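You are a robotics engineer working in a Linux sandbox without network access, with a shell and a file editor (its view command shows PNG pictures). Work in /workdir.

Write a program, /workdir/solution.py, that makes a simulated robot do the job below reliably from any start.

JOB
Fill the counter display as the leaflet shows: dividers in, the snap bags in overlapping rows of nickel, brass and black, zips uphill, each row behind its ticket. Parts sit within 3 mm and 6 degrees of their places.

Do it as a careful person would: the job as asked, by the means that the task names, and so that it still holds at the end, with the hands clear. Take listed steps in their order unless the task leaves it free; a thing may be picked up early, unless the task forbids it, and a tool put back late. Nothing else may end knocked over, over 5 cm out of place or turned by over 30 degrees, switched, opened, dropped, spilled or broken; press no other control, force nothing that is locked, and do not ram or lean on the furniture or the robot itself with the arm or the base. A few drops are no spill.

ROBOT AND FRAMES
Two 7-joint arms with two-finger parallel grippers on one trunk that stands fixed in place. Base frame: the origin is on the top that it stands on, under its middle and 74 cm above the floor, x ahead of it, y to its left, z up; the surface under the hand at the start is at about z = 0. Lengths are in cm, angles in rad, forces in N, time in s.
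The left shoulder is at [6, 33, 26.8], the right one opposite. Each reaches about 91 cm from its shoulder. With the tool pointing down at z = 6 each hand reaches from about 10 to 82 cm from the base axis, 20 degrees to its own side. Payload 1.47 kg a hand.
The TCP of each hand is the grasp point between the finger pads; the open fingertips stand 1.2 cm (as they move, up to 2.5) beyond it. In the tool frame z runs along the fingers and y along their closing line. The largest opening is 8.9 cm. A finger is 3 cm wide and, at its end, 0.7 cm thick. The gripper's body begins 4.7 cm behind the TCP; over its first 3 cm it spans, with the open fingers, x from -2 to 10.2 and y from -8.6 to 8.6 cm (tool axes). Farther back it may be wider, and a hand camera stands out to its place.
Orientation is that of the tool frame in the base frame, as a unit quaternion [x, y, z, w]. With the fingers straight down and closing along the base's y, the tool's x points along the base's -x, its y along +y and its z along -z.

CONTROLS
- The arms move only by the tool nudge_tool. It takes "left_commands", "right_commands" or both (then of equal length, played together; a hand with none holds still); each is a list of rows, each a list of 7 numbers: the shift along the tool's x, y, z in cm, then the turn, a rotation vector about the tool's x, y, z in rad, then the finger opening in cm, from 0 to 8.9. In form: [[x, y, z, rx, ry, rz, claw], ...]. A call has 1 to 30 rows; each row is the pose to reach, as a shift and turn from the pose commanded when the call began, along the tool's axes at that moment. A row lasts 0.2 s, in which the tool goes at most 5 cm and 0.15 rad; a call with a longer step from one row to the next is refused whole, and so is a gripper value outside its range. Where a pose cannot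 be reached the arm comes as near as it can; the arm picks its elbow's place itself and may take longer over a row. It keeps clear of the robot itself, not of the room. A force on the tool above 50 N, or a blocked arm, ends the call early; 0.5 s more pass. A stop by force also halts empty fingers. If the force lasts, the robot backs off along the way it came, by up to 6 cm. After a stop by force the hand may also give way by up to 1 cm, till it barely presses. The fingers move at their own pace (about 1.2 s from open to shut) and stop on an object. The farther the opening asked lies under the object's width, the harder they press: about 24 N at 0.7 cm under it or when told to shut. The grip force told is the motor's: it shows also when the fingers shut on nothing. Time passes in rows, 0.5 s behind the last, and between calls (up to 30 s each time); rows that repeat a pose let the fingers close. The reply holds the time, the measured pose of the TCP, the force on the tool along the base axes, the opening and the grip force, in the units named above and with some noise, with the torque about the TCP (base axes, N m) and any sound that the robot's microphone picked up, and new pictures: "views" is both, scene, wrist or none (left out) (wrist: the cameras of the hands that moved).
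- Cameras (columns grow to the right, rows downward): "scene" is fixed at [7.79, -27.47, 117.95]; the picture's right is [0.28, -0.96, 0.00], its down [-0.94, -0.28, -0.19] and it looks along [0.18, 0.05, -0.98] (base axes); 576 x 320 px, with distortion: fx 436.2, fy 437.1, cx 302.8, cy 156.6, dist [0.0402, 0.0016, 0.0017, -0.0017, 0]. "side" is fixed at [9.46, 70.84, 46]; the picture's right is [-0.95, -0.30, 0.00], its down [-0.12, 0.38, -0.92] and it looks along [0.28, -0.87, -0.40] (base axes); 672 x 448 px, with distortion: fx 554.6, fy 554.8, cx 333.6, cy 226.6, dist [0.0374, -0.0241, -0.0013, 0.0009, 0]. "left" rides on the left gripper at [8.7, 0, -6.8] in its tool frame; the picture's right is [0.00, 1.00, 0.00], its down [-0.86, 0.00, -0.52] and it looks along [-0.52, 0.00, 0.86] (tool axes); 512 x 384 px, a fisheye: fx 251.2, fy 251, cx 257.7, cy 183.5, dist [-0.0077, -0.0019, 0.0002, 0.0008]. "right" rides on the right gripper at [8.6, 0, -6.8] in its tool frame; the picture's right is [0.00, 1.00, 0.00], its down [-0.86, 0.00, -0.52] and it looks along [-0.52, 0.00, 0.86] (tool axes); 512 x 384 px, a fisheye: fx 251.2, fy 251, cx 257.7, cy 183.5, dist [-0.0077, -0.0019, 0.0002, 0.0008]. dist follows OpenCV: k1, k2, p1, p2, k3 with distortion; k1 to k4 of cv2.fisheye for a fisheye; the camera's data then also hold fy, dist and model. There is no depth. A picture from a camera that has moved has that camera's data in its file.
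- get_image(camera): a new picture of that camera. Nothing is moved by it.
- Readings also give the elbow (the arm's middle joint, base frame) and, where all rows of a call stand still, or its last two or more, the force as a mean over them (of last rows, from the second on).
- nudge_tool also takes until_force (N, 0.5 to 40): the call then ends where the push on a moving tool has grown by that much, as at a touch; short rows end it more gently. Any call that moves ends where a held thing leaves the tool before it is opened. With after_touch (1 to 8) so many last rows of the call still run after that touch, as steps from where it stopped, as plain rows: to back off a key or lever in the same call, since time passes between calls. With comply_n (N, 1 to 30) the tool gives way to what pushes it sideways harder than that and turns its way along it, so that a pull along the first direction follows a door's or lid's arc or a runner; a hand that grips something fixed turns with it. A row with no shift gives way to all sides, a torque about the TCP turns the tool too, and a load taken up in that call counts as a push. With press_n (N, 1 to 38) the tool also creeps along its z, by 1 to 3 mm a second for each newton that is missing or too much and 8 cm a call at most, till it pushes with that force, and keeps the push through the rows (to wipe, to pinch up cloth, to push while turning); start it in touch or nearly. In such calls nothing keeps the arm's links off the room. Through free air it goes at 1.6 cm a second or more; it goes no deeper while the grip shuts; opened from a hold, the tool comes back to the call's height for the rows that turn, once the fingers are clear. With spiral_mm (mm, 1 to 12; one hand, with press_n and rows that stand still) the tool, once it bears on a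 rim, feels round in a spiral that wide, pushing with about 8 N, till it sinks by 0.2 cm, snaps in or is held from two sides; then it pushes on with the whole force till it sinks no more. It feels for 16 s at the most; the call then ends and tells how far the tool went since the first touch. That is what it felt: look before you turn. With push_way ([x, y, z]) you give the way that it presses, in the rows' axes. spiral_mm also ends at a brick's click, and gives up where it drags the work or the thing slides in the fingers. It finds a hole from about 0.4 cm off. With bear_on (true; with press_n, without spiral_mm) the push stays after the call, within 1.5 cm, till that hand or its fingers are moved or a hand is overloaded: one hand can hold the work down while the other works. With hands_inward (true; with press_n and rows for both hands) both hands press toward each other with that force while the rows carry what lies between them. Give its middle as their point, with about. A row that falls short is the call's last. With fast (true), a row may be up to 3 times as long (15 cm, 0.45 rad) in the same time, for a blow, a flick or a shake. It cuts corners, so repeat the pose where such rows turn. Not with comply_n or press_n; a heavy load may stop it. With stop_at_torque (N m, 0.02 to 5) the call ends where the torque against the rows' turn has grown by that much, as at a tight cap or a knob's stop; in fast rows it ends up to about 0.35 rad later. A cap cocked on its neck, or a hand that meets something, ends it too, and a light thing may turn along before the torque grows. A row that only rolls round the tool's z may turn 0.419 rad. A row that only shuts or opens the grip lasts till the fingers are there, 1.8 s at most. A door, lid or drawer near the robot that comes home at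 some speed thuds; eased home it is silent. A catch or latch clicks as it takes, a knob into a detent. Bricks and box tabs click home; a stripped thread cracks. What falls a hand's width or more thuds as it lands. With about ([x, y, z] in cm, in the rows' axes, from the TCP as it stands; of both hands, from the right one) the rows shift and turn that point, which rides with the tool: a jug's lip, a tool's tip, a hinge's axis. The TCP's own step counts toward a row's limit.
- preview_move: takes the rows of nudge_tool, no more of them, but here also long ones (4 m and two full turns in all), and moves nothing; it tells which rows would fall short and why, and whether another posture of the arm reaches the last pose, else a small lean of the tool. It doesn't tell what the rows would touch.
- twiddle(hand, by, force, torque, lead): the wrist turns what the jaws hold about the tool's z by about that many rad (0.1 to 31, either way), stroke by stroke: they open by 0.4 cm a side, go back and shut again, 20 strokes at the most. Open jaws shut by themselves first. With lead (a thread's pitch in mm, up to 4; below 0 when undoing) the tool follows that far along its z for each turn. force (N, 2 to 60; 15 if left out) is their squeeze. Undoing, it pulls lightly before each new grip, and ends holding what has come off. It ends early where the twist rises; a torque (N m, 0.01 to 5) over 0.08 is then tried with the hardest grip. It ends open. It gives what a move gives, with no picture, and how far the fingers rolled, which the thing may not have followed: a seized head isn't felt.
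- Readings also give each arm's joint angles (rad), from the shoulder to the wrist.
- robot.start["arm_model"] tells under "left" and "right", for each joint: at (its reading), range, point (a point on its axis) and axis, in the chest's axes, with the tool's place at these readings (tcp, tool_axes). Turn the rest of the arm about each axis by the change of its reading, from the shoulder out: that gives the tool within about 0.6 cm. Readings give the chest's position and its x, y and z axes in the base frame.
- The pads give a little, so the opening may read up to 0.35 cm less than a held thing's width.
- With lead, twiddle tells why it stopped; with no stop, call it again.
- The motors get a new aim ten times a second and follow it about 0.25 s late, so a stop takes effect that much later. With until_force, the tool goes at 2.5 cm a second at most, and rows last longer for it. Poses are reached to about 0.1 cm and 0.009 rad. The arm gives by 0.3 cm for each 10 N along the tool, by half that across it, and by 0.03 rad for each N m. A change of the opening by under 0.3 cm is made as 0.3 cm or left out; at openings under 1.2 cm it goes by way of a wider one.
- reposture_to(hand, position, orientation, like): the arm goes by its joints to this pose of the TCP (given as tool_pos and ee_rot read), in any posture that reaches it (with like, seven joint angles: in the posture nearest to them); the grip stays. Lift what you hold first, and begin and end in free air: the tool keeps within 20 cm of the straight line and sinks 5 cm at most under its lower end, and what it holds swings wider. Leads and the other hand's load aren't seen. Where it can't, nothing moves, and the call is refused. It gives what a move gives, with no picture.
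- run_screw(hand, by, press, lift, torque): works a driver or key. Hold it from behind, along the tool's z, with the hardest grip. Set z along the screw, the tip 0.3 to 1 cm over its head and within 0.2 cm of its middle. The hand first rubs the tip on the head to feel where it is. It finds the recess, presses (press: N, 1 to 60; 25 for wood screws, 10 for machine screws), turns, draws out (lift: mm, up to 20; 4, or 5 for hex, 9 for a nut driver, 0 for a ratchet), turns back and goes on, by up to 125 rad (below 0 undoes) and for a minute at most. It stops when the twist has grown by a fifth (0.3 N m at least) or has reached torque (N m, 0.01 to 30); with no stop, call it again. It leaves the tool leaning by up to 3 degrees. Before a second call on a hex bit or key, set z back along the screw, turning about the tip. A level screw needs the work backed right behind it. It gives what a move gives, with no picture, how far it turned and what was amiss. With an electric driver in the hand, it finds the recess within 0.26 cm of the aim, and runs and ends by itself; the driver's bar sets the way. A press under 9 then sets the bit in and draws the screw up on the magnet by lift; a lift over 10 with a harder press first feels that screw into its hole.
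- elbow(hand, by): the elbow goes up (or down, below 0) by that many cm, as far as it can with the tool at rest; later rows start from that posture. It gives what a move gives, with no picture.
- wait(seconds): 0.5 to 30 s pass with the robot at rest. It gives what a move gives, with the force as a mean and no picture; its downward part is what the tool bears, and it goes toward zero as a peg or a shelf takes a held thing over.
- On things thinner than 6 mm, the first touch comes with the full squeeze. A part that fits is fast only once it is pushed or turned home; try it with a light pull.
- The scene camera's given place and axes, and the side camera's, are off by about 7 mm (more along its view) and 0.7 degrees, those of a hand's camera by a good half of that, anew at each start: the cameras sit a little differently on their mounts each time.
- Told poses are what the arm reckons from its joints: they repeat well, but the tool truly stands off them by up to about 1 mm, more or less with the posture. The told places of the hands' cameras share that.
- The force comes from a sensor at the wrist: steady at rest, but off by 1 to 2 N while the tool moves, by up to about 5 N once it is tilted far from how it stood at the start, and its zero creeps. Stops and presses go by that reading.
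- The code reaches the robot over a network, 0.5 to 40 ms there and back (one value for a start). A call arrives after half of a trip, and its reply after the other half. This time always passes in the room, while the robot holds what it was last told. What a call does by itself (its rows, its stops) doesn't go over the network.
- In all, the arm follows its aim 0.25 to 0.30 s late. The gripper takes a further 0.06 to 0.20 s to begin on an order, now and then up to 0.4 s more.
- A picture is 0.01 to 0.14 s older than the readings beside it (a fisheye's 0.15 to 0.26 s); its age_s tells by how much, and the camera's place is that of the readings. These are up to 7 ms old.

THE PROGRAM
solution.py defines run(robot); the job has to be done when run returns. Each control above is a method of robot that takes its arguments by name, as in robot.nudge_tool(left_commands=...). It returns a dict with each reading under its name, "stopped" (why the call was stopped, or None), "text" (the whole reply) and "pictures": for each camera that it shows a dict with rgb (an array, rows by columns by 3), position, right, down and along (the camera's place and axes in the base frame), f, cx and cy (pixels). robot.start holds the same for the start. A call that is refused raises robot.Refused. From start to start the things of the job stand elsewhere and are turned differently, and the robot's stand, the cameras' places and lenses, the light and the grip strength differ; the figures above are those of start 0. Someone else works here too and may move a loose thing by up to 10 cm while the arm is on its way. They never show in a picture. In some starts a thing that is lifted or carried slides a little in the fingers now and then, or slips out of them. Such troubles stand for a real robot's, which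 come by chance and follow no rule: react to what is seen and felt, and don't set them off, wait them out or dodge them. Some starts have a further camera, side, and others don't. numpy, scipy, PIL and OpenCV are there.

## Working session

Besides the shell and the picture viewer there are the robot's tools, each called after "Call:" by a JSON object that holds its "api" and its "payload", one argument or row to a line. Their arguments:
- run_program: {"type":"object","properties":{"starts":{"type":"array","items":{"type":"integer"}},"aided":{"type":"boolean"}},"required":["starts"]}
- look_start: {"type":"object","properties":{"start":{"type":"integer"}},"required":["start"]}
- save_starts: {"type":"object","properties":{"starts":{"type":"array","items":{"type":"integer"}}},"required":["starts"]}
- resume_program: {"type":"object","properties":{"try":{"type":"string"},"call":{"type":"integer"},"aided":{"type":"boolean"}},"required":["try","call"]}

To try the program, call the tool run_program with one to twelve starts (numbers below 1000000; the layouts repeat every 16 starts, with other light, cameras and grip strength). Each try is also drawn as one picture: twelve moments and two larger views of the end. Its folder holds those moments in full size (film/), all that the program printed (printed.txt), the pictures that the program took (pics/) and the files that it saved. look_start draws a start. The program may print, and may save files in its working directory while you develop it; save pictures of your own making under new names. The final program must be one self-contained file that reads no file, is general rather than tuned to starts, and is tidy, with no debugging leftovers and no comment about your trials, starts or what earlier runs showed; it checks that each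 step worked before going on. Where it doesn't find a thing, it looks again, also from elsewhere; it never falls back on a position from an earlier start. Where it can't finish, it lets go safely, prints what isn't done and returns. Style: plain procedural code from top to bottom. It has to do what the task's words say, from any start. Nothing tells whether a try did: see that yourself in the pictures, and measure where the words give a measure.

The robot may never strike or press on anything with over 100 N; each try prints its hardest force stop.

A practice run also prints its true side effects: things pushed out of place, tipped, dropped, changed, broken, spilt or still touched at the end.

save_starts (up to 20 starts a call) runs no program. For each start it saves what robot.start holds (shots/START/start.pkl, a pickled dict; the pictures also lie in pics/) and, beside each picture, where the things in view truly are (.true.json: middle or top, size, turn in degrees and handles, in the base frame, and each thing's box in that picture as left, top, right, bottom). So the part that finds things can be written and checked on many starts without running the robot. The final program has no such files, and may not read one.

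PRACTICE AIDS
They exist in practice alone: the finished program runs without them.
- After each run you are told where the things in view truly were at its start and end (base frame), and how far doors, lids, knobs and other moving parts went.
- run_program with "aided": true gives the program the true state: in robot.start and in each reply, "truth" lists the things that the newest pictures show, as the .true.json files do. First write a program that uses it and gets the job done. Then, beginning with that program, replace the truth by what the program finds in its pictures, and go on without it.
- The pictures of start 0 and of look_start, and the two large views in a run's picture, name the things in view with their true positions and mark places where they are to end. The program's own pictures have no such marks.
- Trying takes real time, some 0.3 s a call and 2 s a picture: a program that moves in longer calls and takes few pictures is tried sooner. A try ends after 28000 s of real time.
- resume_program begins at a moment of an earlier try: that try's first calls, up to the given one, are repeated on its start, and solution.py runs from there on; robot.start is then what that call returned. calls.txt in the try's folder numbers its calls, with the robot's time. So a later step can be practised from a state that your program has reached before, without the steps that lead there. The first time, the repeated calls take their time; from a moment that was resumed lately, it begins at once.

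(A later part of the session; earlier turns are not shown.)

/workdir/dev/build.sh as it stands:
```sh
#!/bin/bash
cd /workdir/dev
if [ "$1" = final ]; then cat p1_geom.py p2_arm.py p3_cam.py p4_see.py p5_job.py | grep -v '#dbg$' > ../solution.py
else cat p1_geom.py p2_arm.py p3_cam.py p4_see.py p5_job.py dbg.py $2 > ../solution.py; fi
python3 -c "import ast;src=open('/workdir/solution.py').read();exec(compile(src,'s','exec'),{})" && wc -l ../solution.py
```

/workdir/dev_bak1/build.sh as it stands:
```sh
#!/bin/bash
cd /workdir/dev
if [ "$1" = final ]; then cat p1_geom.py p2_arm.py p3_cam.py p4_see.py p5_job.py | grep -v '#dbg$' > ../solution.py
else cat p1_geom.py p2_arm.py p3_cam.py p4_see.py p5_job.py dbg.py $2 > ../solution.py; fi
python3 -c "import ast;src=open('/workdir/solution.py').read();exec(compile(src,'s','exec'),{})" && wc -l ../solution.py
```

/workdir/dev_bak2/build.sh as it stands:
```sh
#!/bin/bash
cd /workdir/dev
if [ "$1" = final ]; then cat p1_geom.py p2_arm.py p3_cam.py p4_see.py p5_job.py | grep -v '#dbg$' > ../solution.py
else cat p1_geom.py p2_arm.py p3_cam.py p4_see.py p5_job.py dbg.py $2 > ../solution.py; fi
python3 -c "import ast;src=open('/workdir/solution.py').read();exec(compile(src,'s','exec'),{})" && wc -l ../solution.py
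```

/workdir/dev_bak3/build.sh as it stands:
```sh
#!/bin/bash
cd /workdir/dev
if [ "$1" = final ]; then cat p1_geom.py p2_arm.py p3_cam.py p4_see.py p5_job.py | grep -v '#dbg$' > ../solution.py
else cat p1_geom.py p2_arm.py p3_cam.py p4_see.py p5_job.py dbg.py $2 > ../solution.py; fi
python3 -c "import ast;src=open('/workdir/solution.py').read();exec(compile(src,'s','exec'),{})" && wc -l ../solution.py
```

```bash
cd /workdir/dev; cat dbg.py dv.py ed.py
```

```text
import pickle, time
np.set_printoptions(suppress=True, linewidth=220, precision=2, floatmode='fixed')
LOG = []; TR = {'last': [], 'all': {}, 'st': None}; OUT = []
def note(*a):
    st = TR['st']
    OUT.append('[%d|%.0f] ' % (len(LOG) - 1, st['now']['time_s'] if st else 0) + ' '.join(str(x) for x in a))
    open('notes.txt', 'a').write(OUT[-1] + '\n')
def truth_pose(t):
    return flat_pose(*t['centre'][:2], np.radians(t['yaw']), t['centre'][2])
def _match(part):
    key = {'divider': 'row divider', 'bag': '%s snap bag' % part['finish'], 'ticket': '%s ticket' % part['finish']}[part['kind']]
    return [t for t in TR['last'] if t['name'] == key]
def truth_error(part, pose):
    T = _match(part)
    if not T: return ''
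    t = min(T, key=lambda t: apart(t['centre'], pose[0])); P = truth_pose(t)
    if part['kind'] == 'divider': P = turned(P, np.pi / 2)
    d = chain(invert(P), pose)
    return 'err %s %.1f' % (d[0][:2], np.degrees(wrap(yaw_of(d[1]), np.pi)))
def truth_in_display(part, spot):
    T = _match(part); D = [t for t in TR['last'] if t['name'] == 'counter display']
    if not T or not D: return ''
    D = level(truth_pose(D[0]))
    if abs(wrap(yaw_of(D[1]) - yaw_of(TR['st']['display'][1]))) < 0.02: D = flat_pose(*D[0][:2], yaw_of(TR['st']['display'][1]))
    t = min(T, key=lambda t: apart(apply(invert(D), t['centre']), spot[0])); d = chain(invert(D), truth_pose(t))
    return '%s yaw %.0f tilt %s' % (d[0], np.degrees(yaw_of(d[1])), t['tilt'])
def truth_held(part, expected):
    T = _match(part)
    if not T: return ''
    mid = apply(expected, {'divider': [0, 0, 2.7], 'ticket': [0, 0, 2.2], 'bag': [0, 1.0, 0.9]}[part['kind']])
    t = min(T, key=lambda t: np.linalg.norm(np.array(t['centre']) - mid))
    return '%s tilt %s' % ((np.array(t['centre']) - mid) @ expected[1], t['tilt'])
def watch(st):
    TR['st'] = st; robot = st['robot']; TR['t0'] = time.time()
    def wrapm(name):
        f = getattr(robot, name)
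        def g(**k):
            try: r = f(**k)
            except robot.Refused as e:
                note('REFUSED', name, str(e)[:60], joints_now(st, k['hand']) if 'hand' in k else '', np.array(k.get('like', [])), np.array(k.get('position', []))); raise
            if r.get('stopped') and 'as was asked' not in r['stopped']: note('STOP', name, r['stopped'][:200])
            for l in r.get('text', '').split('\n'):
                if ('short' in l and name != 'preview_move') or 'sound' in l.lower() or 'hear' in l.lower(): note('TEXT', l[:200])
            if name == 'get_image' and 'truth' in r: TR['last'] = r['truth']
            return r
        setattr(robot, name, g)
    for n in ('nudge_tool', 'reposture_to', 'get_image', 'wait', 'preview_move'): wrapm(n)
_snap = snap
def snap(st, hand):
    v = _snap(st, hand)
    LOG.append(dict(view={k: x for k, x in v.items()}, truth=TR['last'], told_tool=pose_now(st, hand), t=st['now']['time_s'], joints=joints_now(st, hand), display=st.get('display')))
    return v
def finish_log(st):
    keep = {k: v for k, v in st.items() if k not in ('robot', 'now', 'views', 'view')}
    pickle.dump(LOG, open('log.pkl', 'wb')); pickle.dump(keep, open('st.pkl', 'wb'))
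    print('real %.0f s, %d pictures, %d done' % (time.time() - TR['t0'], len(LOG), len(st['done'])))
def after_slip(st, part):
    hand = st['working']
    note('SLIP', part['name'], 'tool', pose_now(st, hand)[0], 'lifts', len(st['emptied']))
    st['robot'].wait(seconds=1.0)
    for cam in ('scene', hand):
        r = st['robot'].get_image(camera=cam)
        note('   after', cam, [(t['name'], t['centre'], t['yaw'], t['tilt']) for t in r.get('truth', []) if part['name'].split()[-1] in t['name'] and (part['finish'] or '') in t['name']])
def restore(robot, run, done, hand='right', gap=0.0, emptied=None):
    st = pickle.load(open('/workdir/runs/%s/st.pkl' % run, 'rb')); L = pickle.load(open('/workdir/runs/%s/log.pkl' % run, 'rb'))
    fresh = lambda p: divider() if p['kind'] == 'divider' else ticket(p['finish']) if p['kind'] == 'ticket' else bag(p['finish'])
    st.update(robot=robot, now=robot.start, load=None, working=hand, done=[(fresh(p), s) for p, s in st['done'][:done]],
              emptied=[(fresh(p), s) for p, s in st['emptied'][:done if emptied is None else emptied]])
    st['aim'] = {h: pose_now(st, h) for h in HANDS}; st['gap'][hand] = gap
    st['display'] = [e for e in L if e['t'] <= robot.start['time_s'] + 6][-1]['display']
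    st['views'] = [remount({k: v for k, v in e['view'].items() if k != 'layers'}, st['mount'][e['view']['hand']]) for e in L[:7]]
    watch(st)
    return st
import pickle,sys,glob,os,time
for f in ('p1_geom','p2_arm','p3_cam','p4_see','p5_job'):
    if os.path.exists(f'/workdir/dev/{f}.py'): exec(compile(open(f'/workdir/dev/{f}.py').read(),f,'exec'))
def note(*a): print(*a)
def truth_error(*a): return ""
truth_in_display=truth_held=truth_error
from cam import save,tile,up
np.set_printoptions(suppress=True,linewidth=200,precision=3)
def load(run): return pickle.load(open(glob.glob(f'/workdir/runs/{run}*/log.pkl')[0],'rb'))
def rect(view,pose,xr,yr,res):
    a=np.arange(xr[0],xr[1],res); b=np.arange(yr[1],yr[0],-res)
    P=apply(pose,np.stack(np.broadcast_arrays(a[None,:],b[:,None],0.0),-1))
    m=project(view,P).astype(np.float32)
    return cv2.remap(view['rgb'],m[...,0],m[...,1],cv2.INTER_CUBIC)
def label(im,t,col=(255,255,0)):
    im=np.ascontiguousarray(im).copy(); cv2.putText(im,str(t),(3,12),0,0.4,col,1); return im
def sub(f,a,b):
    s=open('/workdir/dev/'+f).read(); assert s.count(a)==1,(f,a,s.count(a)); open('/workdir/dev/'+f,'w').write(s.replace(a,b))
def between(f,a,b,new):
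    s=open('/workdir/dev/'+f).read(); i=s.index(a); j=s.index(b,i+1) if b else len(s); open('/workdir/dev/'+f,'w').write(s[:i]+new+s[j:])
```

```bash
cd /workdir && dev/build.sh dev
```

```text
1430 ../solution.py
```

Call:
{"api": "run_program", "payload": {
  "starts": [35,22,28,31],
  "aided": true
}}

```text
start 35: the program crashed; ended at 1115 s after 4193 calls; force stops 1, the hardest at 50 N; side effects: none; picture: runs/022_start35/film.png
truly, at the start (base frame, cm): counter display middle [27.7, 55.5, 2.3], turned -99.0 degrees; nickel snap bag middle [19.0, 75.0, 0.9], turned -78.0 degrees; nickel snap bag middle [33.1, 82.4, 0.9], turned -85.0 degrees; nickel snap bag middle [5.1, 20.9, 0.9], turned 91.0 degrees; brass snap bag middle [11.8, 93.4, 0.9], turned -132.0 degrees; brass snap bag middle [34.1, 74.3, 0.9], turned -97.0 degrees; brass snap bag middle [19.8, 35.7, 0.9], turned -95.0 degrees; black snap bag middle [15.1, 83.0, 0.9], turned -94.0 degrees; black snap bag middle [41.9, 91.4, 0.9], turned 102.0 degrees; black snap bag middle [18.0, 26.2, 0.9], turned -106.0 degrees; row divider middle [35.4, 25.5, 2.7], turned 7.0 degrees; row divider middle [39.0, 26.0, 2.7], turned 7.0 degrees; nickel ticket middle [28.5, 19.2, 2.2], turned -90.0 degrees; brass ticket middle [28.5, 34.8, 2.2], turned -90.0 degrees; black ticket middle [28.5, 27.0, 2.2], turned -90.0 degrees; sample board leaflet middle [51.9, -20.0, 13.3], turned -90.0 degrees
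truly, at the end (base frame, cm): counter display middle [27.7, 55.5, 2.3], turned -99.0 degrees; nickel snap bag middle [19.0, 75.0, 0.9], turned -78.0 degrees; nickel snap bag middle [33.1, 82.4, 0.9], turned -85.0 degrees; nickel snap bag middle [35.5, 62.5, 3.2], turned -100.0 degrees; brass snap bag middle [11.8, 93.4, 0.9], turned -132.0 degrees; brass snap bag middle [34.1, 74.3, 0.9], turned -97.0 degrees; brass snap bag middle [34.2, 54.5, 3.2], turned -99.0 degrees; black snap bag middle [15.1, 83.0, 0.9], turned -94.0 degrees; black snap bag middle [41.9, 91.4, 0.9], turned 102.0 degrees; black snap bag middle [18.0, 26.2, 0.9], turned -106.0 degrees; row divider middle [28.0, 51.3, 2.9], turned 81.0 degrees; row divider middle [29.3, 59.4, 2.9], turned 81.0 degrees; nickel ticket middle [29.6, 19.0, 2.2], turned -94.0 degrees; brass ticket middle [30.7, 34.5, 2.2], turned -94.0 degrees; black ticket middle [30.2, 26.7, 2.2], turned -94.0 degrees; ticket rest middle [30.2, 26.7, 0.8], turned -94.0 degrees
                      ~~~~~~~~^^^^^^^^^^^^^^^^^^^
  File "solution.py", line 1363, in <genexpr>
    OUT.append('[%d|%.0f] ' % (len(LOG) - 1, st['now']['time_s'] if st else 0) + ' '.join(str(x) for x in a))
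                                                                                          ~~~^^^
    return array2string(a, max_line_width, precision, suppress_small, ' ', "")
    return _array2string(a, options, separator, prefix)
    return f(self, *args, **kwargs)
    format_function = _get_format_function(data, **options)
    return formatdict['float']()
           ~~~~~~~~~~~~~~~~~~~^^
    'float': lambda: FloatingFormat(
                     ~~~~~~~~~~~~~~^
        data, precision, floatmode, suppress, sign, legacy=legacy),
        ^^^^^^^^^^^^^^^^^^^^^^^^^^^^^^^^^^^^^^^^^^^^^^^^^^^^^^^^^^
    self.fillFormat(data)
    ~~~~~~~~~~~~~~~^^^^^^
    max_val = np.max(abs_non_zero)
    return _wrapreduction(a, np.maximum, 'max', axis, None, out,
                          keepdims=keepdims, initial=initial, where=where)
RecursionError: maximum recursion depth exceeded

start 22: the program ran to its end; ended at 632 s after 443 calls; force stops 0; side effects: none; picture: runs/022_start22/film.png
truly, at the start (base frame, cm): counter display middle [32.9, -18.0, 2.3], turned -89.0 degrees; nickel snap bag middle [12.1, -11.5, 0.9], turned -72.0 degrees; nickel snap bag middle [48.7, 1.6, 0.9], turned -103.0 degrees; nickel snap bag middle [16.7, -58.6, 0.9], turned -109.0 degrees; brass snap bag middle [12.7, 14.5, 0.9], turned 160.0 degrees; brass snap bag middle [36.4, 4.3, 0.9], turned -95.0 degrees; brass snap bag middle [17.5, -37.6, 0.9], turned 161.0 degrees; black snap bag middle [13.3, 3.2, 0.9], turned -85.0 degrees; black snap bag middle [28.0, 19.9, 0.9], turned -95.0 degrees; black snap bag middle [17.0, -48.2, 0.9], turned -105.0 degrees; row divider middle [42.6, -48.2, 2.7], turned -12.0 degrees; row divider middle [46.1, -48.9, 2.7], turned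 -12.0 degrees; nickel ticket middle [32.4, -56.8, 2.2], turned -90.0 degrees; brass ticket middle [32.5, -41.2, 2.2], turned -90.0 degrees; black ticket middle [32.4, -49.0, 2.2], turned -90.0 degrees; white snap cap middle [27.8, -72.6, 0.9], turned -90.0 degrees
truly, at the end (base frame, cm): counter display middle [32.8, -18.3, 2.3], turned -88.0 degrees; nickel snap bag middle [39.0, -9.9, 3.2], turned -88.0 degrees; nickel snap bag middle [27.5, -10.2, 3.2], turned -88.0 degrees; nickel snap bag middle [33.3, -10.0, 3.2], turned -88.0 degrees; brass snap bag middle [27.7, -18.4, 3.2], turned -88.0 degrees; brass snap bag middle [39.3, -18.0, 3.2], turned -88.0 degrees; brass snap bag middle [33.5, -18.2, 3.2], turned -88.0 degrees; black snap bag middle [33.8, -26.4, 3.2], turned -88.0 degrees; black snap bag middle [28.0, -26.7, 3.2], turned -88.0 degrees; black snap bag middle [39.6, -26.3, 3.2], turned -88.0 degrees; row divider middle [33.8, -22.4, 2.9], turned 92.0 degrees; row divider middle [33.6, -14.2, 2.9], turned 92.0 degrees; nickel ticket middle [22.0, -10.5, 2.4], turned -88.0 degrees; brass ticket middle [22.3, -18.6, 2.4], turned -88.0 degrees; black ticket middle [22.6, -26.8, 2.4], turned -88.0 degrees; cloth fence middle [14.5, 83.0, 0.5], turned -90.0 degrees
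real 821 s, 76 pictures, 14 done

start 28: the program ran to its end; ended at 570 s after 406 calls; force stops 0; side effects: none; picture: runs/022_start28/film.png
truly, at the start (base frame, cm): counter display middle [39.0, -17.7, 2.3], turned 87.0 degrees; nickel snap bag middle [14.9, -10.9, 0.9], turned -65.0 degrees; nickel snap bag middle [35.8, 7.8, 0.9], turned -96.0 degrees; nickel snap bag middle [16.4, -59.0, 0.9], turned -111.0 degrees; brass snap bag middle [22.8, 18.9, 0.9], turned -68.0 degrees; brass snap bag middle [31.9, -0.1, 0.9], turned -84.0 degrees; brass snap bag middle [19.0, -31.6, 0.9], turned 68.0 degrees; black snap bag middle [17.5, 4.2, 0.9], turned -73.0 degrees; black snap bag middle [41.5, 16.9, 0.9], turned -64.0 degrees; black snap bag middle [23.6, -44.9, 0.9], turned -97.0 degrees; row divider middle [41.6, -49.3, 2.7], turned -6.0 degrees; row divider middle [45.2, -49.7, 2.7], turned -6.0 degrees; nickel ticket middle [33.5, -55.8, 2.2], turned -90.0 degrees; brass ticket middle [33.5, -40.2, 2.2], turned -90.0 degrees; black ticket middle [33.5, -48.0, 2.2], turned -90.0 degrees; counter display leaflet middle [64.8, -20.3, 13.3], turned -83.0 degrees
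truly, at the end (base frame, cm): counter display middle [39.1, -17.7, 2.3], turned 87.0 degrees; nickel snap bag middle [43.7, -26.3, 3.2], turned 87.0 degrees; nickel snap bag middle [37.9, -26.0, 3.2], turned 87.0 degrees; nickel snap bag middle [32.1, -25.6, 3.2], turned 87.0 degrees; brass snap bag middle [44.1, -18.0, 3.2], turned 87.0 degrees; brass snap bag middle [32.5, -17.3, 3.2], turned 87.0 degrees; brass snap bag middle [38.3, -17.7, 3.2], turned 87.0 degrees; black snap bag middle [38.8, -9.5, 3.2], turned 87.0 degrees; black snap bag middle [44.6, -9.8, 3.2], turned 87.0 degrees; black snap bag middle [33.0, -9.2, 3.2], turned 87.0 degrees; row divider middle [38.4, -13.5, 2.9], turned 87.0 degrees; row divider middle [38.0, -21.7, 2.9], turned 87.0 degrees; nickel ticket middle [33.5, -55.8, 2.2], turned -90.0 degrees; brass ticket middle [49.6, -18.3, 2.4], turned 87.0 degrees; black ticket middle [33.5, -48.0, 2.2], turned -90.0 degrees; ticket rest middle [33.5, -48.0, 0.8], turned -90.0 degrees
Not finished: no black ticket can be found and reached
real 698 s, 80 pictures, 12 done

start 31: the program ran to its end; ended at 519 s after 379 calls; force stops 0; side effects: none; picture: runs/022_start31/film.png
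truly, at the start (base frame, cm): counter display middle [36.6, -20.2, 2.3], turned 15.0 degrees; nickel snap bag middle [12.4, -10.8, 0.9], turned 56.0 degrees; nickel snap bag middle [46.9, 9.4, 0.9], turned -81.0 degrees; nickel snap bag middle [20.0, -57.3, 0.9], turned -75.0 degrees; brass snap bag middle [15.5, 16.8, 0.9], turned -96.0 degrees; brass snap bag middle [27.2, -1.1, 0.9], turned -80.0 degrees; brass snap bag middle [24.8, -41.4, 0.9], turned -89.0 degrees; black snap bag middle [15.0, 4.4, 0.9], turned -56.0 degrees; black snap bag middle [27.6, 16.0, 0.9], turned 121.0 degrees; black snap bag middle [19.6, -48.9, 0.9], turned -85.0 degrees; row divider middle [40.4, -47.5, 2.7], turned -6.0 degrees; row divider middle [44.0, -47.9, 2.7], turned -6.0 degrees; nickel ticket middle [33.5, -55.8, 2.2], turned -90.0 degrees; brass ticket middle [33.5, -40.2, 2.2], turned -90.0 degrees; black ticket middle [33.5, -48.0, 2.2], turned -90.0 degrees; counter display leaflet middle [65.8, -16.5, 13.3], turned -95.0 degrees
truly, at the end (base frame, cm): counter display middle [36.6, -20.1, 2.3], turned 14.0 degrees; nickel snap bag middle [29.8, -27.1, 3.2], turned 14.0 degrees; nickel snap bag middle [28.4, -21.5, 3.2], turned 14.0 degrees; nickel snap bag middle [27.0, -15.9, 3.2], turned 14.0 degrees; brass snap bag middle [37.9, -25.0, 3.2], turned 14.0 degrees; brass snap bag middle [34.9, -13.8, 3.2], turned 14.0 degrees; brass snap bag middle [36.4, -19.4, 3.2], turned 14.0 degrees; black snap bag middle [42.9, -11.7, 3.2], turned 14.0 degrees; black snap bag middle [45.8, -23.0, 3.2], turned 14.0 degrees; black snap bag middle [44.3, -17.4, 3.2], turned 14.0 degrees; row divider middle [40.3, -18.3, 2.9], turned 14.0 degrees; row divider middle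 [32.4, -20.3, 2.9], turned 14.0 degrees; nickel ticket middle [31.3, -32.4, 2.4], turned 14.0 degrees; brass ticket middle [39.2, -30.3, 2.4], turned 14.0 degrees; black ticket middle [47.1, -28.3, 2.4], turned 14.0 degrees; cloth fence middle [14.5, 83.0, 0.5], turned -90.0 degrees
real 660 s, 71 pictures, 14 done
```

```bash
cd /workdir; cut -c1-200 runs/022_start35/notes.txt | head -150
```

```text
[2|15] leaflet 0.93 [58.00 54.57  0.00] -78.0
[6|31] calibrated left 4 [ 0.12  0.18 -0.69 -0.00  0.00  0.00] [27.69 55.52  0.00] -99.0704063330985
[6|31] guesses divider ['1.11 (39,26)', '0.93 (35,26)', '0.63 (35,29)', '0.63 (37,34)', '0.61 (36,23)']
[7|36]   plate 1.00 24 [38.99 25.97  0.09] err [-0.03  0.01] 0.4
[7|36] divider at [38.99 25.97  0.00] plan ('left', array([ 0.00,  0.00, -1.00]), array([ 0.21, -0.30,  0.00,  2.65, -0.00,  0.80,  1.91]))
[8|44]   plate 1.00 24 [38.98 25.98  0.06] err [-0.02  0.02] 0.3
[8|51]   gripped 0.28 25.5 [-0.4, 0.0, 0.0]
[9|56]   held 1.00 27 [ 0.02 -0.01  0.00] [ 0.00 -0.00  0.09] 0.28 TRUE [-0.08 -0.04  0.04] tilt 0
[9|56]   display 1.00 [27.71 55.48 -0.01] -99.02
[10|58]   held 1.00 27 [ 0.02 -0.00 -0.00] [-0.00  0.01  0.06] 0.28 TRUE [-0.02  0.03 -0.03] tilt 0
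[10|58]   display 0.90 [27.70 55.47  0.02] -99.02
[10|63]   lower short 3.03 [-1.4, 0.1, 0.1]
[10|64]   lower short 2.04 [-0.5, -0.2, -0.2]
[10|65]   lower short 1.98 [-0.5, 0.2, -0.1]
[10|65]   insert failed (0, 0)
[11|69]   held 1.00 27 [ 0.02 -0.01  0.00] [ 0.00 -0.00  0.10] 0.28 TRUE [-0.05  0.02  0.04] tilt 0
[11|69]   display 0.99 [27.73 55.46  0.02] -99.04
[11|80]   lower short 0.81 [-0.2, 0.0, 1.2]
[11|80]   lower short 0.81 [-0.4, -0.1, 0.9]
[11|80]   stands high by 0.01
[12|83]   display 1.00 [27.76 55.49 -0.02] -99.15
[12|83]   misfit 1.00 [0.03 0.01 0.00] [ 0.04  0.02 -0.03] TRUE [-4.10  0.96  2.90] yaw -180 tilt 0
[12|83] guesses divider ['0.92 (35,26)', '0.63 (35,29)', '0.62 (36,23)', '0.59 (34,32)', '0.57 (36,17)']
[13|88]   plate 0.71 12 [35.36 26.18 -0.00] err [0.69 0.04] -0.4
[13|88] divider at [35.36 26.18  0.00] plan ('left', array([ 0.00,  0.00, -1.00]), array([ 0.23, -0.44,  0.00,  2.76, -0.00,  0.82, -1.21]))
[14|95]   plate 1.00 24 [35.44 25.46  0.04] err [-0.03  0.06] -0.4
[14|101]   gripped 0.28 24.8 [0.0, -0.4, -0.1]
[15|106]   held 1.00 27 [-0.01  0.00  0.00] [-0.00  0.00  0.06] 0.28 TRUE [ 0.07 -0.01 -0.07] tilt 0
[15|106]   display 1.00 [27.70 55.59  0.05] -99.17
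[16|108]   held 1.00 27 [-0.01  0.01 -0.00] [-0.00 -0.01  0.11] 0.28 TRUE [0.00 0.03 0.01] tilt 0
[16|108]   display 1.00 [27.68 55.57  0.06] -99.16
[16|114]   lower short 0.10 [-0.3, -0.2, 0.5]
[16|119]   lower short 0.81 [0.4, -0.2, 1.1]
[16|120]   lower short 0.81 [-0.2, -0.2, 0.9]
[16|120]   stands high by 0.01
[17|123]   display 1.00 [27.69 55.57  0.02] -99.18
[17|123]   misfit 1.00 [-0.05 -0.02  0.00] [-0.12 -0.03  0.02] TRUE [4.10 0.97 2.90] yaw -180 tilt 0
[17|123] guesses nickel bag ['0.96 (6,21)', '0.93 (18,75)', '0.92 (32,82)', '0.59 (17,27)', '0.58 (14,83)']
[17|123]   route 2 [-0.78 -0.61  1.63  2.57 -2.50 -1.16 -0.51]
[18|130]   pile 0.52 [ 6.43 21.12  0.00] err [ 0.20 -1.33] -1.5
[18|130]   flap 0.013 0.024 shine 1.17
[18|130] REFUSED reposture_to it found no way there; nothing moved [-0.77 -0.61  1.63  2.57 -2.50 -1.16 -0.50] [-0.99 -0.45  1.39  2.75 -2.50 -1.07 -0.21] [11.68 21.00 10.32]
[19|134]   pile 0.61 [ 5.98 21.07  0.00] err [ 0.15 -0.89] 1.5
[19|134]   flap 0.073 0.003 shine 1.06
[19|134] nickel bag at [ 5.98 21.07  0.00] plan None
[19|134]   route 2 [-0.21 -0.68  1.10  2.80 -2.50 -1.15  2.68]
[19|136] REFUSED reposture_to it found no way there; nothing moved [-1.05 -0.69  1.39  2.68 -2.33 -1.22 -0.30] [-0.21 -0.68  1.10  2.80 -2.50 -1.15  2.68] [ 6.51 20.59 11.96]
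[19|136] REFUSED reposture_to it found no way there; nothing moved [-1.05 -0.69  1.39  2.68 -2.33 -1.22 -0.30] [-0.63 -0.69  1.24  2.74 -2.41 -1.18  1.19] [10.44 18.91 11.53]
[19|138] REFUSED reposture_to it found no way there; nothing moved [-0.82 -0.67  1.31  2.71 -2.39 -1.18  0.48] [-0.63 -0.69  1.24  2.74 -2.41 -1.18  1.19] [10.44 18.91 11.53]
[19|138] REFUSED reposture_to it found no way there; nothing moved [-0.82 -0.67  1.31  2.71 -2.39 -1.18  0.48] [-0.73 -0.68  1.28  2.72 -2.40 -1.18  0.83] [11.58 18.67 11.41]
[19|140] REFUSED reposture_to it found no way there; nothing moved [-0.49 -0.31  1.19  2.67 -2.65 -0.98  1.22] [-0.63 -0.69  1.24  2.74 -2.41 -1.18  1.19] [10.44 18.91 11.53]
[19|141] REFUSED reposture_to it found no way there; nothing moved [-0.24 -0.26  1.03  2.68 -2.71 -0.96  1.67] [-0.21 -0.68  1.10  2.80 -2.50 -1.15  2.68] [ 6.51 20.59 11.96]
[19|141] REFUSED reposture_to it found no way there; nothing moved [-0.24 -0.26  1.03  2.68 -2.71 -0.96  1.67] [-0.23 -0.47  1.06  2.74 -2.61 -1.05  2.18] [ 8.32 19.85 12.06]
[19|141] REFUSED reposture_to it found no way there; nothing moved [-0.24 -0.26  1.03  2.68 -2.71 -0.96  1.67] [-0.24 -0.36  1.05  2.71 -2.66 -1.00  1.92] [ 9.35 19.41 11.87]
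[19|143] REFUSED reposture_to it found no way there; nothing moved [-0.09 -0.28  0.94  2.70 -2.73 -0.97  2.04] [-0.23 -0.47  1.06  2.74 -2.61 -1.05  2.18] [ 8.32 19.85 12.06]
[19|144] REFUSED reposture_to it found no way there; nothing moved [ 0.23 -0.25  0.73  2.71 -2.80 -0.95  2.49] [-0.21 -0.68  1.10  2.80 -2.50 -1.15  2.68] [ 6.51 20.59 11.96]
[19|144] REFUSED reposture_to it found no way there; nothing moved [ 0.23 -0.25  0.73  2.71 -2.80 -0.95  2.49] [-0.21 -0.68  1.10  2.80 -2.50 -1.15  2.68] [ 6.51 20.59 11.96]
[19|144]   route 2 [-1.35 -0.10  0.00  1.85 -0.00  1.38  1.79]
[19|152]   route 2 [ 1.67  0.72 -0.42  1.42 -2.50 -0.99 -1.37]
[19|152] STOP reposture_to stopped (right hand): the force on the tool passed its limit at 50 N (the readings are from after the stop); the commanded pose is now the measured one
[19|156]   route 2 [1.50 0.25 0.00 2.12 0.41 0.62 1.93]
[19|166]   lower short 0.60 [-0.2, -0.1, 1.2]
[19|167]   lower short 0.60 [-0.1, -0.2, 1.1]
[19|168]   drag [-0.00 -6.50  0.00] [ 0.04  0.00 -0.20] [-0.2, -0.8, 3.5]
[19|171]   dragged [0.2, 0.9, 3.6]
[19|173]   route 2 [-1.35 -0.10  0.00  1.85  0.00  1.38  1.79]
[19|181]   route 2 [-1.07 -0.26  1.73  2.61 -2.50 -0.99  0.17]
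[20|188]   pile 0.63 [ 5.93 14.47  0.00] err [-0.03 -0.93] 0.0
[20|188]   flap 0.064 0.003 shine 0.98
[20|188] nickel bag at [ 5.93 14.47  0.00] plan ('left', array([ 0.00, -0.19, -0.98]), array([ 0.35, -0.75,  1.10,  2.74, -2.50, -0.86,  0.89]))
[20|190]   route 2 [ 0.35 -0.75  1.10  2.74 -2.50 -0.86  0.89]
[20|190] REFUSED reposture_to it found no way there; nothing moved [-1.05 -0.30  1.70  2.61 -2.46 -1.02  0.12] [-0.09 -0.69  0.92  2.73 -2.35 -1.31  0.98] [ 3.91 14.52 16.89]
[20|192] REFUSED reposture_to it found no way there; nothing moved [-0.55 -0.49  1.29  2.67 -2.42 -1.16  0.56] [-0.09 -0.69  0.92  2.73 -2.35 -1.31  0.98] [ 3.91 14.52 16.89]
[20|194] REFUSED reposture_to it found no way there; nothing moved [ 0.39 -0.43  0.60  2.68 -2.54 -1.10  1.31] [ 0.35 -0.75  1.10  2.74 -2.50 -0.86  0.89] [ 5.49 14.47 10.29]
[21|197]   pile 0.62 [ 5.88 14.52  0.00] err [ 0.02 -0.88] -1.0
[21|203]   gripped 4.72 25.9 [0.0, -0.2, 0.6]
[21|206]   route 2 [-0.86 -0.09  0.00  2.49  0.28  0.65 -1.24]
[21|208] REFUSED reposture_to it found no way there; nothing moved [ 0.02 -0.42  0.17  2.68 -2.90 -0.55  1.04] [-0.86 -0.09  0.00  2.49  0.28  0.65 -1.24] [34.71 62.80 12.49]
[21|208] REFUSED reposture_to it found no way there; nothing moved [ 0.02 -0.42  0.17  2.68 -2.90 -0.55  1.04] [-0.42 -0.25  0.08  2.58 -1.31  0.05 -0.10] [52.44 43.03 22.17]
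[21|210] REFUSED reposture_to it found no way there; nothing moved [-0.23 -0.34  0.14  2.63 -2.07 -0.26  0.43] [-0.42 -0.25  0.08  2.58 -1.31  0.05 -0.10] [52.44 43.03 22.17]
[22|216]   display 1.00 [27.68 55.46  0.07] -99.05
[23|223]   display 1.00 [27.68 55.48  0.06] -99.12
[23|223]   misfit 0.52 [ 0.20 -0.05 -0.00] [ 0.00 -0.00  3.00] TRUE [-8.15  6.59  3.20] yaw -1 tilt 23
[23|223] guesses brass bag ['0.94 (19,36)', '0.93 (33,74)', '0.92 (11,94)', '0.44 (24,103)']
[23|223]   route 2 [-1.27  0.75  1.47  2.45  2.50 -1.22  0.76]
[24|230]   pile 0.70 [18.89 35.79  0.00] err [-0.01 -0.92] 1.5
[24|230]   flap -0.006 0.080 shine 0.79
[24|230] brass bag at [18.89 35.79  0.00] plan ('left', array([ 0.00, -0.19, -0.98]), array([-1.64, -0.76,  1.11,  2.79, -2.50, -1.01,  1.95]))
[24|232]   route 2 [-1.64 -0.76  1.11  2.79 -2.50 -1.01  1.95]
[24|235] REFUSED reposture_to it found no way there; nothing moved [-1.58 -0.40  1.41  2.20 -0.05 -1.24  1.57] [-1.64 -0.76  1.11  2.79 -2.50 -1.01  1.95] [19.32 35.76 10.29]
[24|238] REFUSED reposture_to it found no way there; nothing moved [-1.54 -0.47  1.23  2.50 -1.30 -1.03  1.72] [-1.64 -0.76  1.11  2.79 -2.50 -1.01  1.95] [19.32 35.76 10.29]
[24|239] REFUSED reposture_to it found no way there; nothing moved [-1.56 -0.57  1.15  2.65 -1.93 -0.98  1.85] [-1.64 -0.76  1.11  2.79 -2.50 -1.01  1.95] [19.32 35.76 10.29]
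[24|240] REFUSED reposture_to it found no way there; nothing moved [-1.59 -0.66  1.13  2.72 -2.21 -0.99  1.90] [-1.64 -0.76  1.11  2.79 -2.50 -1.01  1.95] [19.32 35.76 10.29]
[25|243]   pile 0.57 [18.79 35.85  0.00] err [-0.06 -1.02] -1.5
[25|243] TEXT left hand out of reach, approached as far as the arm can: row 14 (row 14: the arm would meet the robot's body; short by 0.4 cm and 0.0 rad)
[25|246]   lower short 2.42 [-0.1, -0.1, 0.2]
[25|246] TEXT left hand out of reach, approached as far as the arm can: row 1 (row 1: the arm would meet the robot's body; short by 0.3 cm and 0.0 rad)
[25|247]   lower short 2.42 [0.1, 0.1, 0.3]
[25|247]   missed 6.84
[25|249] SETBACK the fingers missed the brass bag
[25|249]   route 2 [ 0.68  0.68 -1.44  2.47 -2.50 -1.20 -0.60]
[26|255]   pile 0.58 [18.85 35.84  0.00] err [-0.05 -0.96] 5.5
[26|255]   flap 0.000 0.071 shine 0.88
[26|255] brass bag at [18.85 35.84  0.00] plan ('left', array([ 0.00, -0.19, -0.98]), array([-1.66, -0.75,  1.11,  2.79, -2.50, -1.02,  2.00]))
[26|256]   route 2 [-1.66 -0.75  1.11  2.79 -2.50 -1.02  2.00]
[26|258] REFUSED reposture_to it found no way there; nothing moved [-0.15 -0.11 -0.21  2.48 -2.50 -1.25  0.51] [-1.66 -0.75  1.11  2.79 -2.50 -1.02  2.00] [19.28 35.84 10.29]
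[26|260] REFUSED reposture_to it found no way there; nothing moved [-0.89 -0.43  0.43  2.63 -2.51 -1.13  1.27] [-1.66 -0.75  1.11  2.79 -2.50 -1.02  2.00] [19.28 35.84 10.29]
[26|261] REFUSED reposture_to it found no way there; nothing moved [-1.26 -0.58  0.76  2.71 -2.51 -1.06  1.65] [-1.66 -0.75  1.11  2.79 -2.50 -1.02  2.00] [19.28 35.84 10.29]
[27|264]   pile 0.57 [18.80 35.84  0.00] err [-0.05 -1.01] -1.5
[27|264] TEXT left hand out of reach, approached as far as the arm can: row 14 (row 14: the arm would meet the robot's body; short by 0.4 cm and 0.0 rad)
[27|268]   lower short 2.42 [-0.3, 0.3, 0.1]
[27|268] TEXT left hand out of reach, approached as far as the arm can: row 1 (row 1: the arm would meet the robot's body; short by 0.3 cm and 0.0 rad)
[27|268]   lower short 2.42 [-0.3, 0.1, 0.2]
[27|268]   missed 5.72
[27|271] SETBACK the fingers missed the brass bag
[27|271]   route 2 [-1.53 -0.97  1.47  2.56 -2.50 -1.14 -1.44]
[27|271] REFUSED reposture_to it found no way there; nothing moved [-1.14 -0.45  0.77  2.70 -2.86 -0.98  2.52] [-1.48 -0.91  1.36  2.42 -2.65 -1.08 -0.70] [28.29 34.15 14.82]
[27|273] REFUSED reposture_to it found no way there; nothing moved [-1.32 -0.69  1.06  2.56 -2.75 -1.03  0.90] [-1.48 -0.91  1.36  2.42 -2.65 -1.08 -0.70] [28.29 34.15 14.82]
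[27|275] REFUSED reposture_to it found no way there; nothing moved [-1.40 -0.80  1.22  2.49 -2.70 -1.06  0.10] [-1.48 -0.91  1.36  2.42 -2.65 -1.08 -0.70] [28.29 34.15 14.82]
[27|275] REFUSED reposture_to it found no way there; nothing moved [-1.40 -0.80  1.22  2.49 -2.70 -1.06  0.10] [-1.44 -0.85  1.29  2.46 -2.68 -1.07 -0.30] [27.51 34.56 15.50]
[27|275] REFUSED reposture_to it found no way there; nothing moved [-1.40 -0.80  1.22  2.49 -2.70 -1.06  0.10] [ 2.23 -0.55 -1.67  2.56  2.50 -1.14  0.37] [22.60 32.15 10.32]
[28|284]   pile 0.62 [18.86 35.88  0.00] err [-0.10 -0.95] 3.5
[28|284]   flap 0.004 0.050 shine 0.86
[28|284] brass bag at [18.86 35.88  0.00] plan ('left', array([ 0.00, -0.19, -0.98]), array([-1.65, -0.76,  1.11,  2.79, -2.50, -1.02,  1.97]))
[28|285] REFUSED reposture_to it found no way there; nothing moved [ 2.23 -0.56 -1.66  2.56  2.49 -1.15  0.39] [-1.65 -0.76  1.11  2.79 -2.50 -1.02  1.97] [19.29 35.87 10.29]
[28|289] REFUSED reposture_to it found no way there; nothing moved [ 0.30 -0.66 -0.27  2.68  0.01 -1.07  1.16] [-1.65 -0.76  1.11  2.79 -2.50 -1.02  1.97] [19.29 35.87 10.29]
[28|291] REFUSED reposture_to it found no way there; nothing moved [-0.59 -0.69  0.36  2.75 -1.24 -1.00  1.53] [-1.65 -0.76  1.11  2.79 -2.50 -1.02  1.97] [19.29 35.87 10.29]
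[28|293] REFUSED reposture_to it found no way there; nothing moved [-1.07 -0.69  0.70  2.77 -1.89 -0.97  1.76] [-1.65 -0.76  1.11  2.79 -2.50 -1.02  1.97] [19.29 35.87 10.29]
[28|294] REFUSED reposture_to it found no way there; nothing moved [-1.33 -0.70  0.89  2.78 -2.21 -0.97  1.88] [-1.65 -0.76  1.11  2.79 -2.50 -1.02  1.97] [19.29 35.87 10.29]
[29|297]   pile 0.55 [18.71 35.78  0.00] err [ 0.01 -1.10] 0.5
[29|297] TEXT left hand out of reach, approached as far as the arm can: row 14 (row 14: the arm would meet the robot's body; short by 0.4 cm and 0.0 rad)
[29|300]   lower short 2.39 [-0.1, 0.1, 0.3]
[29|300] TEXT left hand out of reach, approached as far as the arm can: row 1 (row 1: the arm would meet the robot's body; short by 0.4 cm and 0.0 rad)
[29|301]   lower short 2.39 [-0.3, 0.2, 0.4]
[29|301]   missed 6.84
[29|303] SETBACK the fingers missed the brass bag
[29|303]   route 2 [ 0.66  0.67 -1.44  2.48 -2.50 -1.20 -0.59]
[30|309]   pile 0.56 [18.87 35.77  0.00] err [ 0.01 -0.93] 3.5
[30|309]   flap -0.003 0.067 shine 0.89
[30|309] brass bag at [18.87 35.77  0.00] plan ('left', array([ 0.00, -0.19, -0.98]), array([-1.64, -0.76,  1.11,  2.79, -2.50, -1.02,  1.98]))
[30|312]   route 2 [-1.57 -0.83  0.95  2.83 -2.50 -1.06  1.90]
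[30|314] REFUSED reposture_to it found no way there; nothing moved [-0.81 -0.28 -0.02  2.52 -2.63 -1.15  0.89] [-1.57 -0.83  0.95  2.83 -2.50 -1.06  1.90] [19.16 35.76 11.78]
[30|316] REFUSED reposture_to it found no way there; nothing moved [-1.17 -0.54  0.46  2.67 -2.57 -1.10  1.41] [-1.57 -0.83  0.95  2.83 -2.50 -1.06  1.90] [19.16 35.76 11.78]
[30|323]   lower short 0.61 [0.2, 0.2, 0.9]
[30|324]   lower short 0.59 [-0.1, -0.5, 2.1]
[30|324]   drag [ 4.60 -4.60  0.00] [ 0.05 -0.01 -0.21] [0.1, -1.0, 7.9]
[30|328]   dragged [-1.8, 1.1, 5.3]
[31|334]   pile 0.63 [23.07 31.32  0.00] err [-0.06 -0.94] 1.5
[31|334]   flap -0.003 0.060 shine 0.80
[31|334] brass bag at [23.07 31.32  0.00] plan ('left', array([ 0.00, -0.19, -0.98]), array([ 1.71, -0.64, -1.30,  2.65,  2.50, -1.00, -2.22]))
```

```bash
cd /workdir && cut -c1-220 runs/022_start28/notes.txt | tail -60
```

```text
[55|435]   display 0.91 [ 38.88 -17.62   0.03] 86.7
[55|435]   misfit 0.56 [-0.05  0.60  0.00] [-0.00 -0.00  1.00] TRUE [-0.01 -5.01  3.20] yaw 1 tilt 23
[55|435] guesses black bag ['0.79 (41,16)']
[56|439]   pile 0.66 [40.55 16.37  0.00] err [ 0.06 -1.09] 0.0
[56|439]   flap 0.005 0.032 shine 0.41
[56|439] black bag at [40.55 16.37  0.00] plan ('right', array([ 0.00, -0.19, -0.98]), array([0.93, 0.73, 0.00, 1.33, 0.09, 1.25, 0.44]))
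[56|441]   route 2 [0.93 0.73 0.00 1.33 0.09 1.25 0.44]
[57|445]   pile 0.59 [40.82 16.50  0.00] err [ 0.06 -0.79] -1.0
[57|451]   gripped 4.76 16.3 [0.0, -1.2, 0.5]
[58|460]   display 1.00 [ 38.85 -17.68   0.03] 86.58
[59|468]   display 1.00 [ 38.83 -17.69   0.07] 86.77
[59|468]   misfit 0.56 [ 0.10 -0.05  0.00] [0.00 0.00 3.00] TRUE [ 8.20 -5.05  3.20] yaw 0 tilt 22
[59|468] guesses brass ticket ['0.67 (33,-40)', '0.61 (22,19)', '0.60 (30,26)', '0.46 (24,17)', '0.46 (44,26)']
[60|473]   plate 1.00 11 [ 33.55 -40.20  -0.01] err [-0.00  0.05] -0.9
[60|473] brass ticket at [ 33.55 -40.20   0.00] plan ('right', array([ 0.00,  0.00, -1.00]), array([-0.26, -0.50,  0.00,  2.82,  0.00,  0.82,  1.33]))
[61|478]   plate 0.80 4 [ 33.49 -40.20  -0.00] err [-0.00 -0.01] -0.1
[61|484]   gripped 0.2 23.2 [0.0, -1.2, -0.5]
[62|491]   held 1.00 4 [ 0.00 -0.02 -0.00] [ 0.00  0.00 -0.13] 0.2 TRUE [ 0.06 -0.04  0.06] tilt 0
[62|491]   display 1.00 [ 38.83 -17.56   0.01] 86.63
[63|493]   held 1.00 4 [-0.00 -0.02  0.00] [ 0.01  0.00 -0.14] 0.2 TRUE [ 0.01  0.01 -0.02] tilt 0
[63|493]   display 1.00 [ 38.84 -17.57   0.10] 86.62
[63|496]   lower short 1.04 [0.1, -0.9, -0.9]
[63|498]   lower short 0.95 [-0.1, -1.4, -0.8]
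[63|498] STOP nudge_tool stopped in row 2 (right hand): it sank and bears again, or is held from two sides; the commanded pose is now the measured one
[63|498]   spiral [ 0.18 -0.14 -0.97] 8.600000000000023
[63|511]   lower short 0.78 [0.2, -1.4, 0.2]
[63|512]   lower short 0.78 [0.2, -0.8, 0.2]
[63|512]   stands high by -0.02
[64|515]   display 0.95 [ 38.95 -17.66   0.04] 86.43
[64|515]   misfit 1.00 [-0.00 -0.04 -0.00] [ 0.01  0.00 -0.01] TRUE [  0.05 -10.52   2.40] yaw 1 tilt 0
[64|515] guesses black ticket []
[65|519]   plate 1.00 11 [ 33.57 -47.94  -0.00] err [-0.06  0.07] -0.8
[66|522]   plate 0.91 10 [ 33.58 -47.99  -0.02] err [-0.01  0.08] -2.1
[66|522] black ticket at [ 33.58 -47.99   0.00] plan ('right', array([ 0.00,  0.00, -1.00]), array([-0.50, -0.38,  0.00,  2.73,  0.00,  0.79,  1.11]))
[67|527]   plate 0.60 3 [ 33.56 -47.99   0.00] err [-0.01  0.06] -3.2
[67|527] SETBACK the black ticket is no longer where it was
[68|530]   plate 1.00 11 [ 33.56 -47.94  -0.02] err [-0.06  0.06] 1.2
[68|530] black ticket at [ 33.56 -47.94   0.00] plan ('right', array([ 0.00,  0.00, -1.00]), array([-0.50, -0.38,  0.00,  2.73,  0.00,  0.79,  1.05]))
[69|534]   plate 0.60 3 [ 33.42 -47.95  -0.00] err [-0.05 -0.08] 2.6
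[69|534] SETBACK the black ticket is no longer where it was
[70|537]   plate 1.00 11 [ 33.43 -47.99  -0.02] err [-0.01 -0.07] -2.4
[70|537] black ticket at [ 33.43 -47.99   0.00] plan ('right', array([ 0.00,  0.00, -1.00]), array([-0.50, -0.38,  0.00,  2.74,  0.00,  0.79,  1.11]))
[71|541]   plate 0.60 3 [ 33.58 -48.00  -0.00] err [0.00 0.08] -3.7
[71|541] SETBACK the black ticket is no longer where it was
[72|544]   plate 1.00 11 [ 33.57 -47.94  -0.02] err [-0.06  0.07] 1.3
[72|544] black ticket at [ 33.57 -47.94   0.00] plan ('right', array([ 0.00,  0.00, -1.00]), array([-0.50, -0.38,  0.00,  2.73,  0.00,  0.79,  1.05]))
[73|549]   plate 0.60 3 [ 33.60 -47.94  -0.00] err [-0.06  0.10] -4.3
[73|549] SETBACK the black ticket is no longer where it was
[74|552]   plate 1.00 11 [ 33.39 -47.98  -0.02] err [-0.02 -0.11] -1.5
[74|552] black ticket at [ 33.39 -47.98   0.00] plan ('right', array([ 0.00,  0.00, -1.00]), array([-0.50, -0.38,  0.00,  2.74,  0.00,  0.79,  1.10]))
[75|556]   plate 0.40 2 [ 33.58 -48.00  -0.00] err [-0.00  0.08] -3.3
[75|556] SETBACK the black ticket is no longer where it was
[76|559]   plate 1.00 11 [ 33.54 -47.93  -0.02] err [-0.07  0.04] 1.1
[76|559] black ticket at [ 33.54 -47.93   0.00] plan ('right', array([ 0.00,  0.00, -1.00]), array([-0.50, -0.38,  0.00,  2.73,  0.00,  0.79,  1.05]))
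[77|564]   plate 0.60 3 [ 33.60 -47.93  -0.00] err [-0.07  0.10] -3.4
[77|564] SETBACK the black ticket is no longer where it was
[78|566]   plate 1.00 11 [ 33.37 -47.96  -0.02] err [-0.04 -0.13] -2.1
[78|566] black ticket at [ 33.37 -47.96   0.00] plan ('right', array([ 0.00,  0.00, -1.00]), array([-0.50, -0.39,  0.00,  2.74,  0.00,  0.79,  1.11]))
[79|570]   plate 0.60 3 [ 33.58 -47.97  -0.00] err [-0.03  0.08] -3.4
[79|570] SETBACK the black ticket is no longer where it was
```

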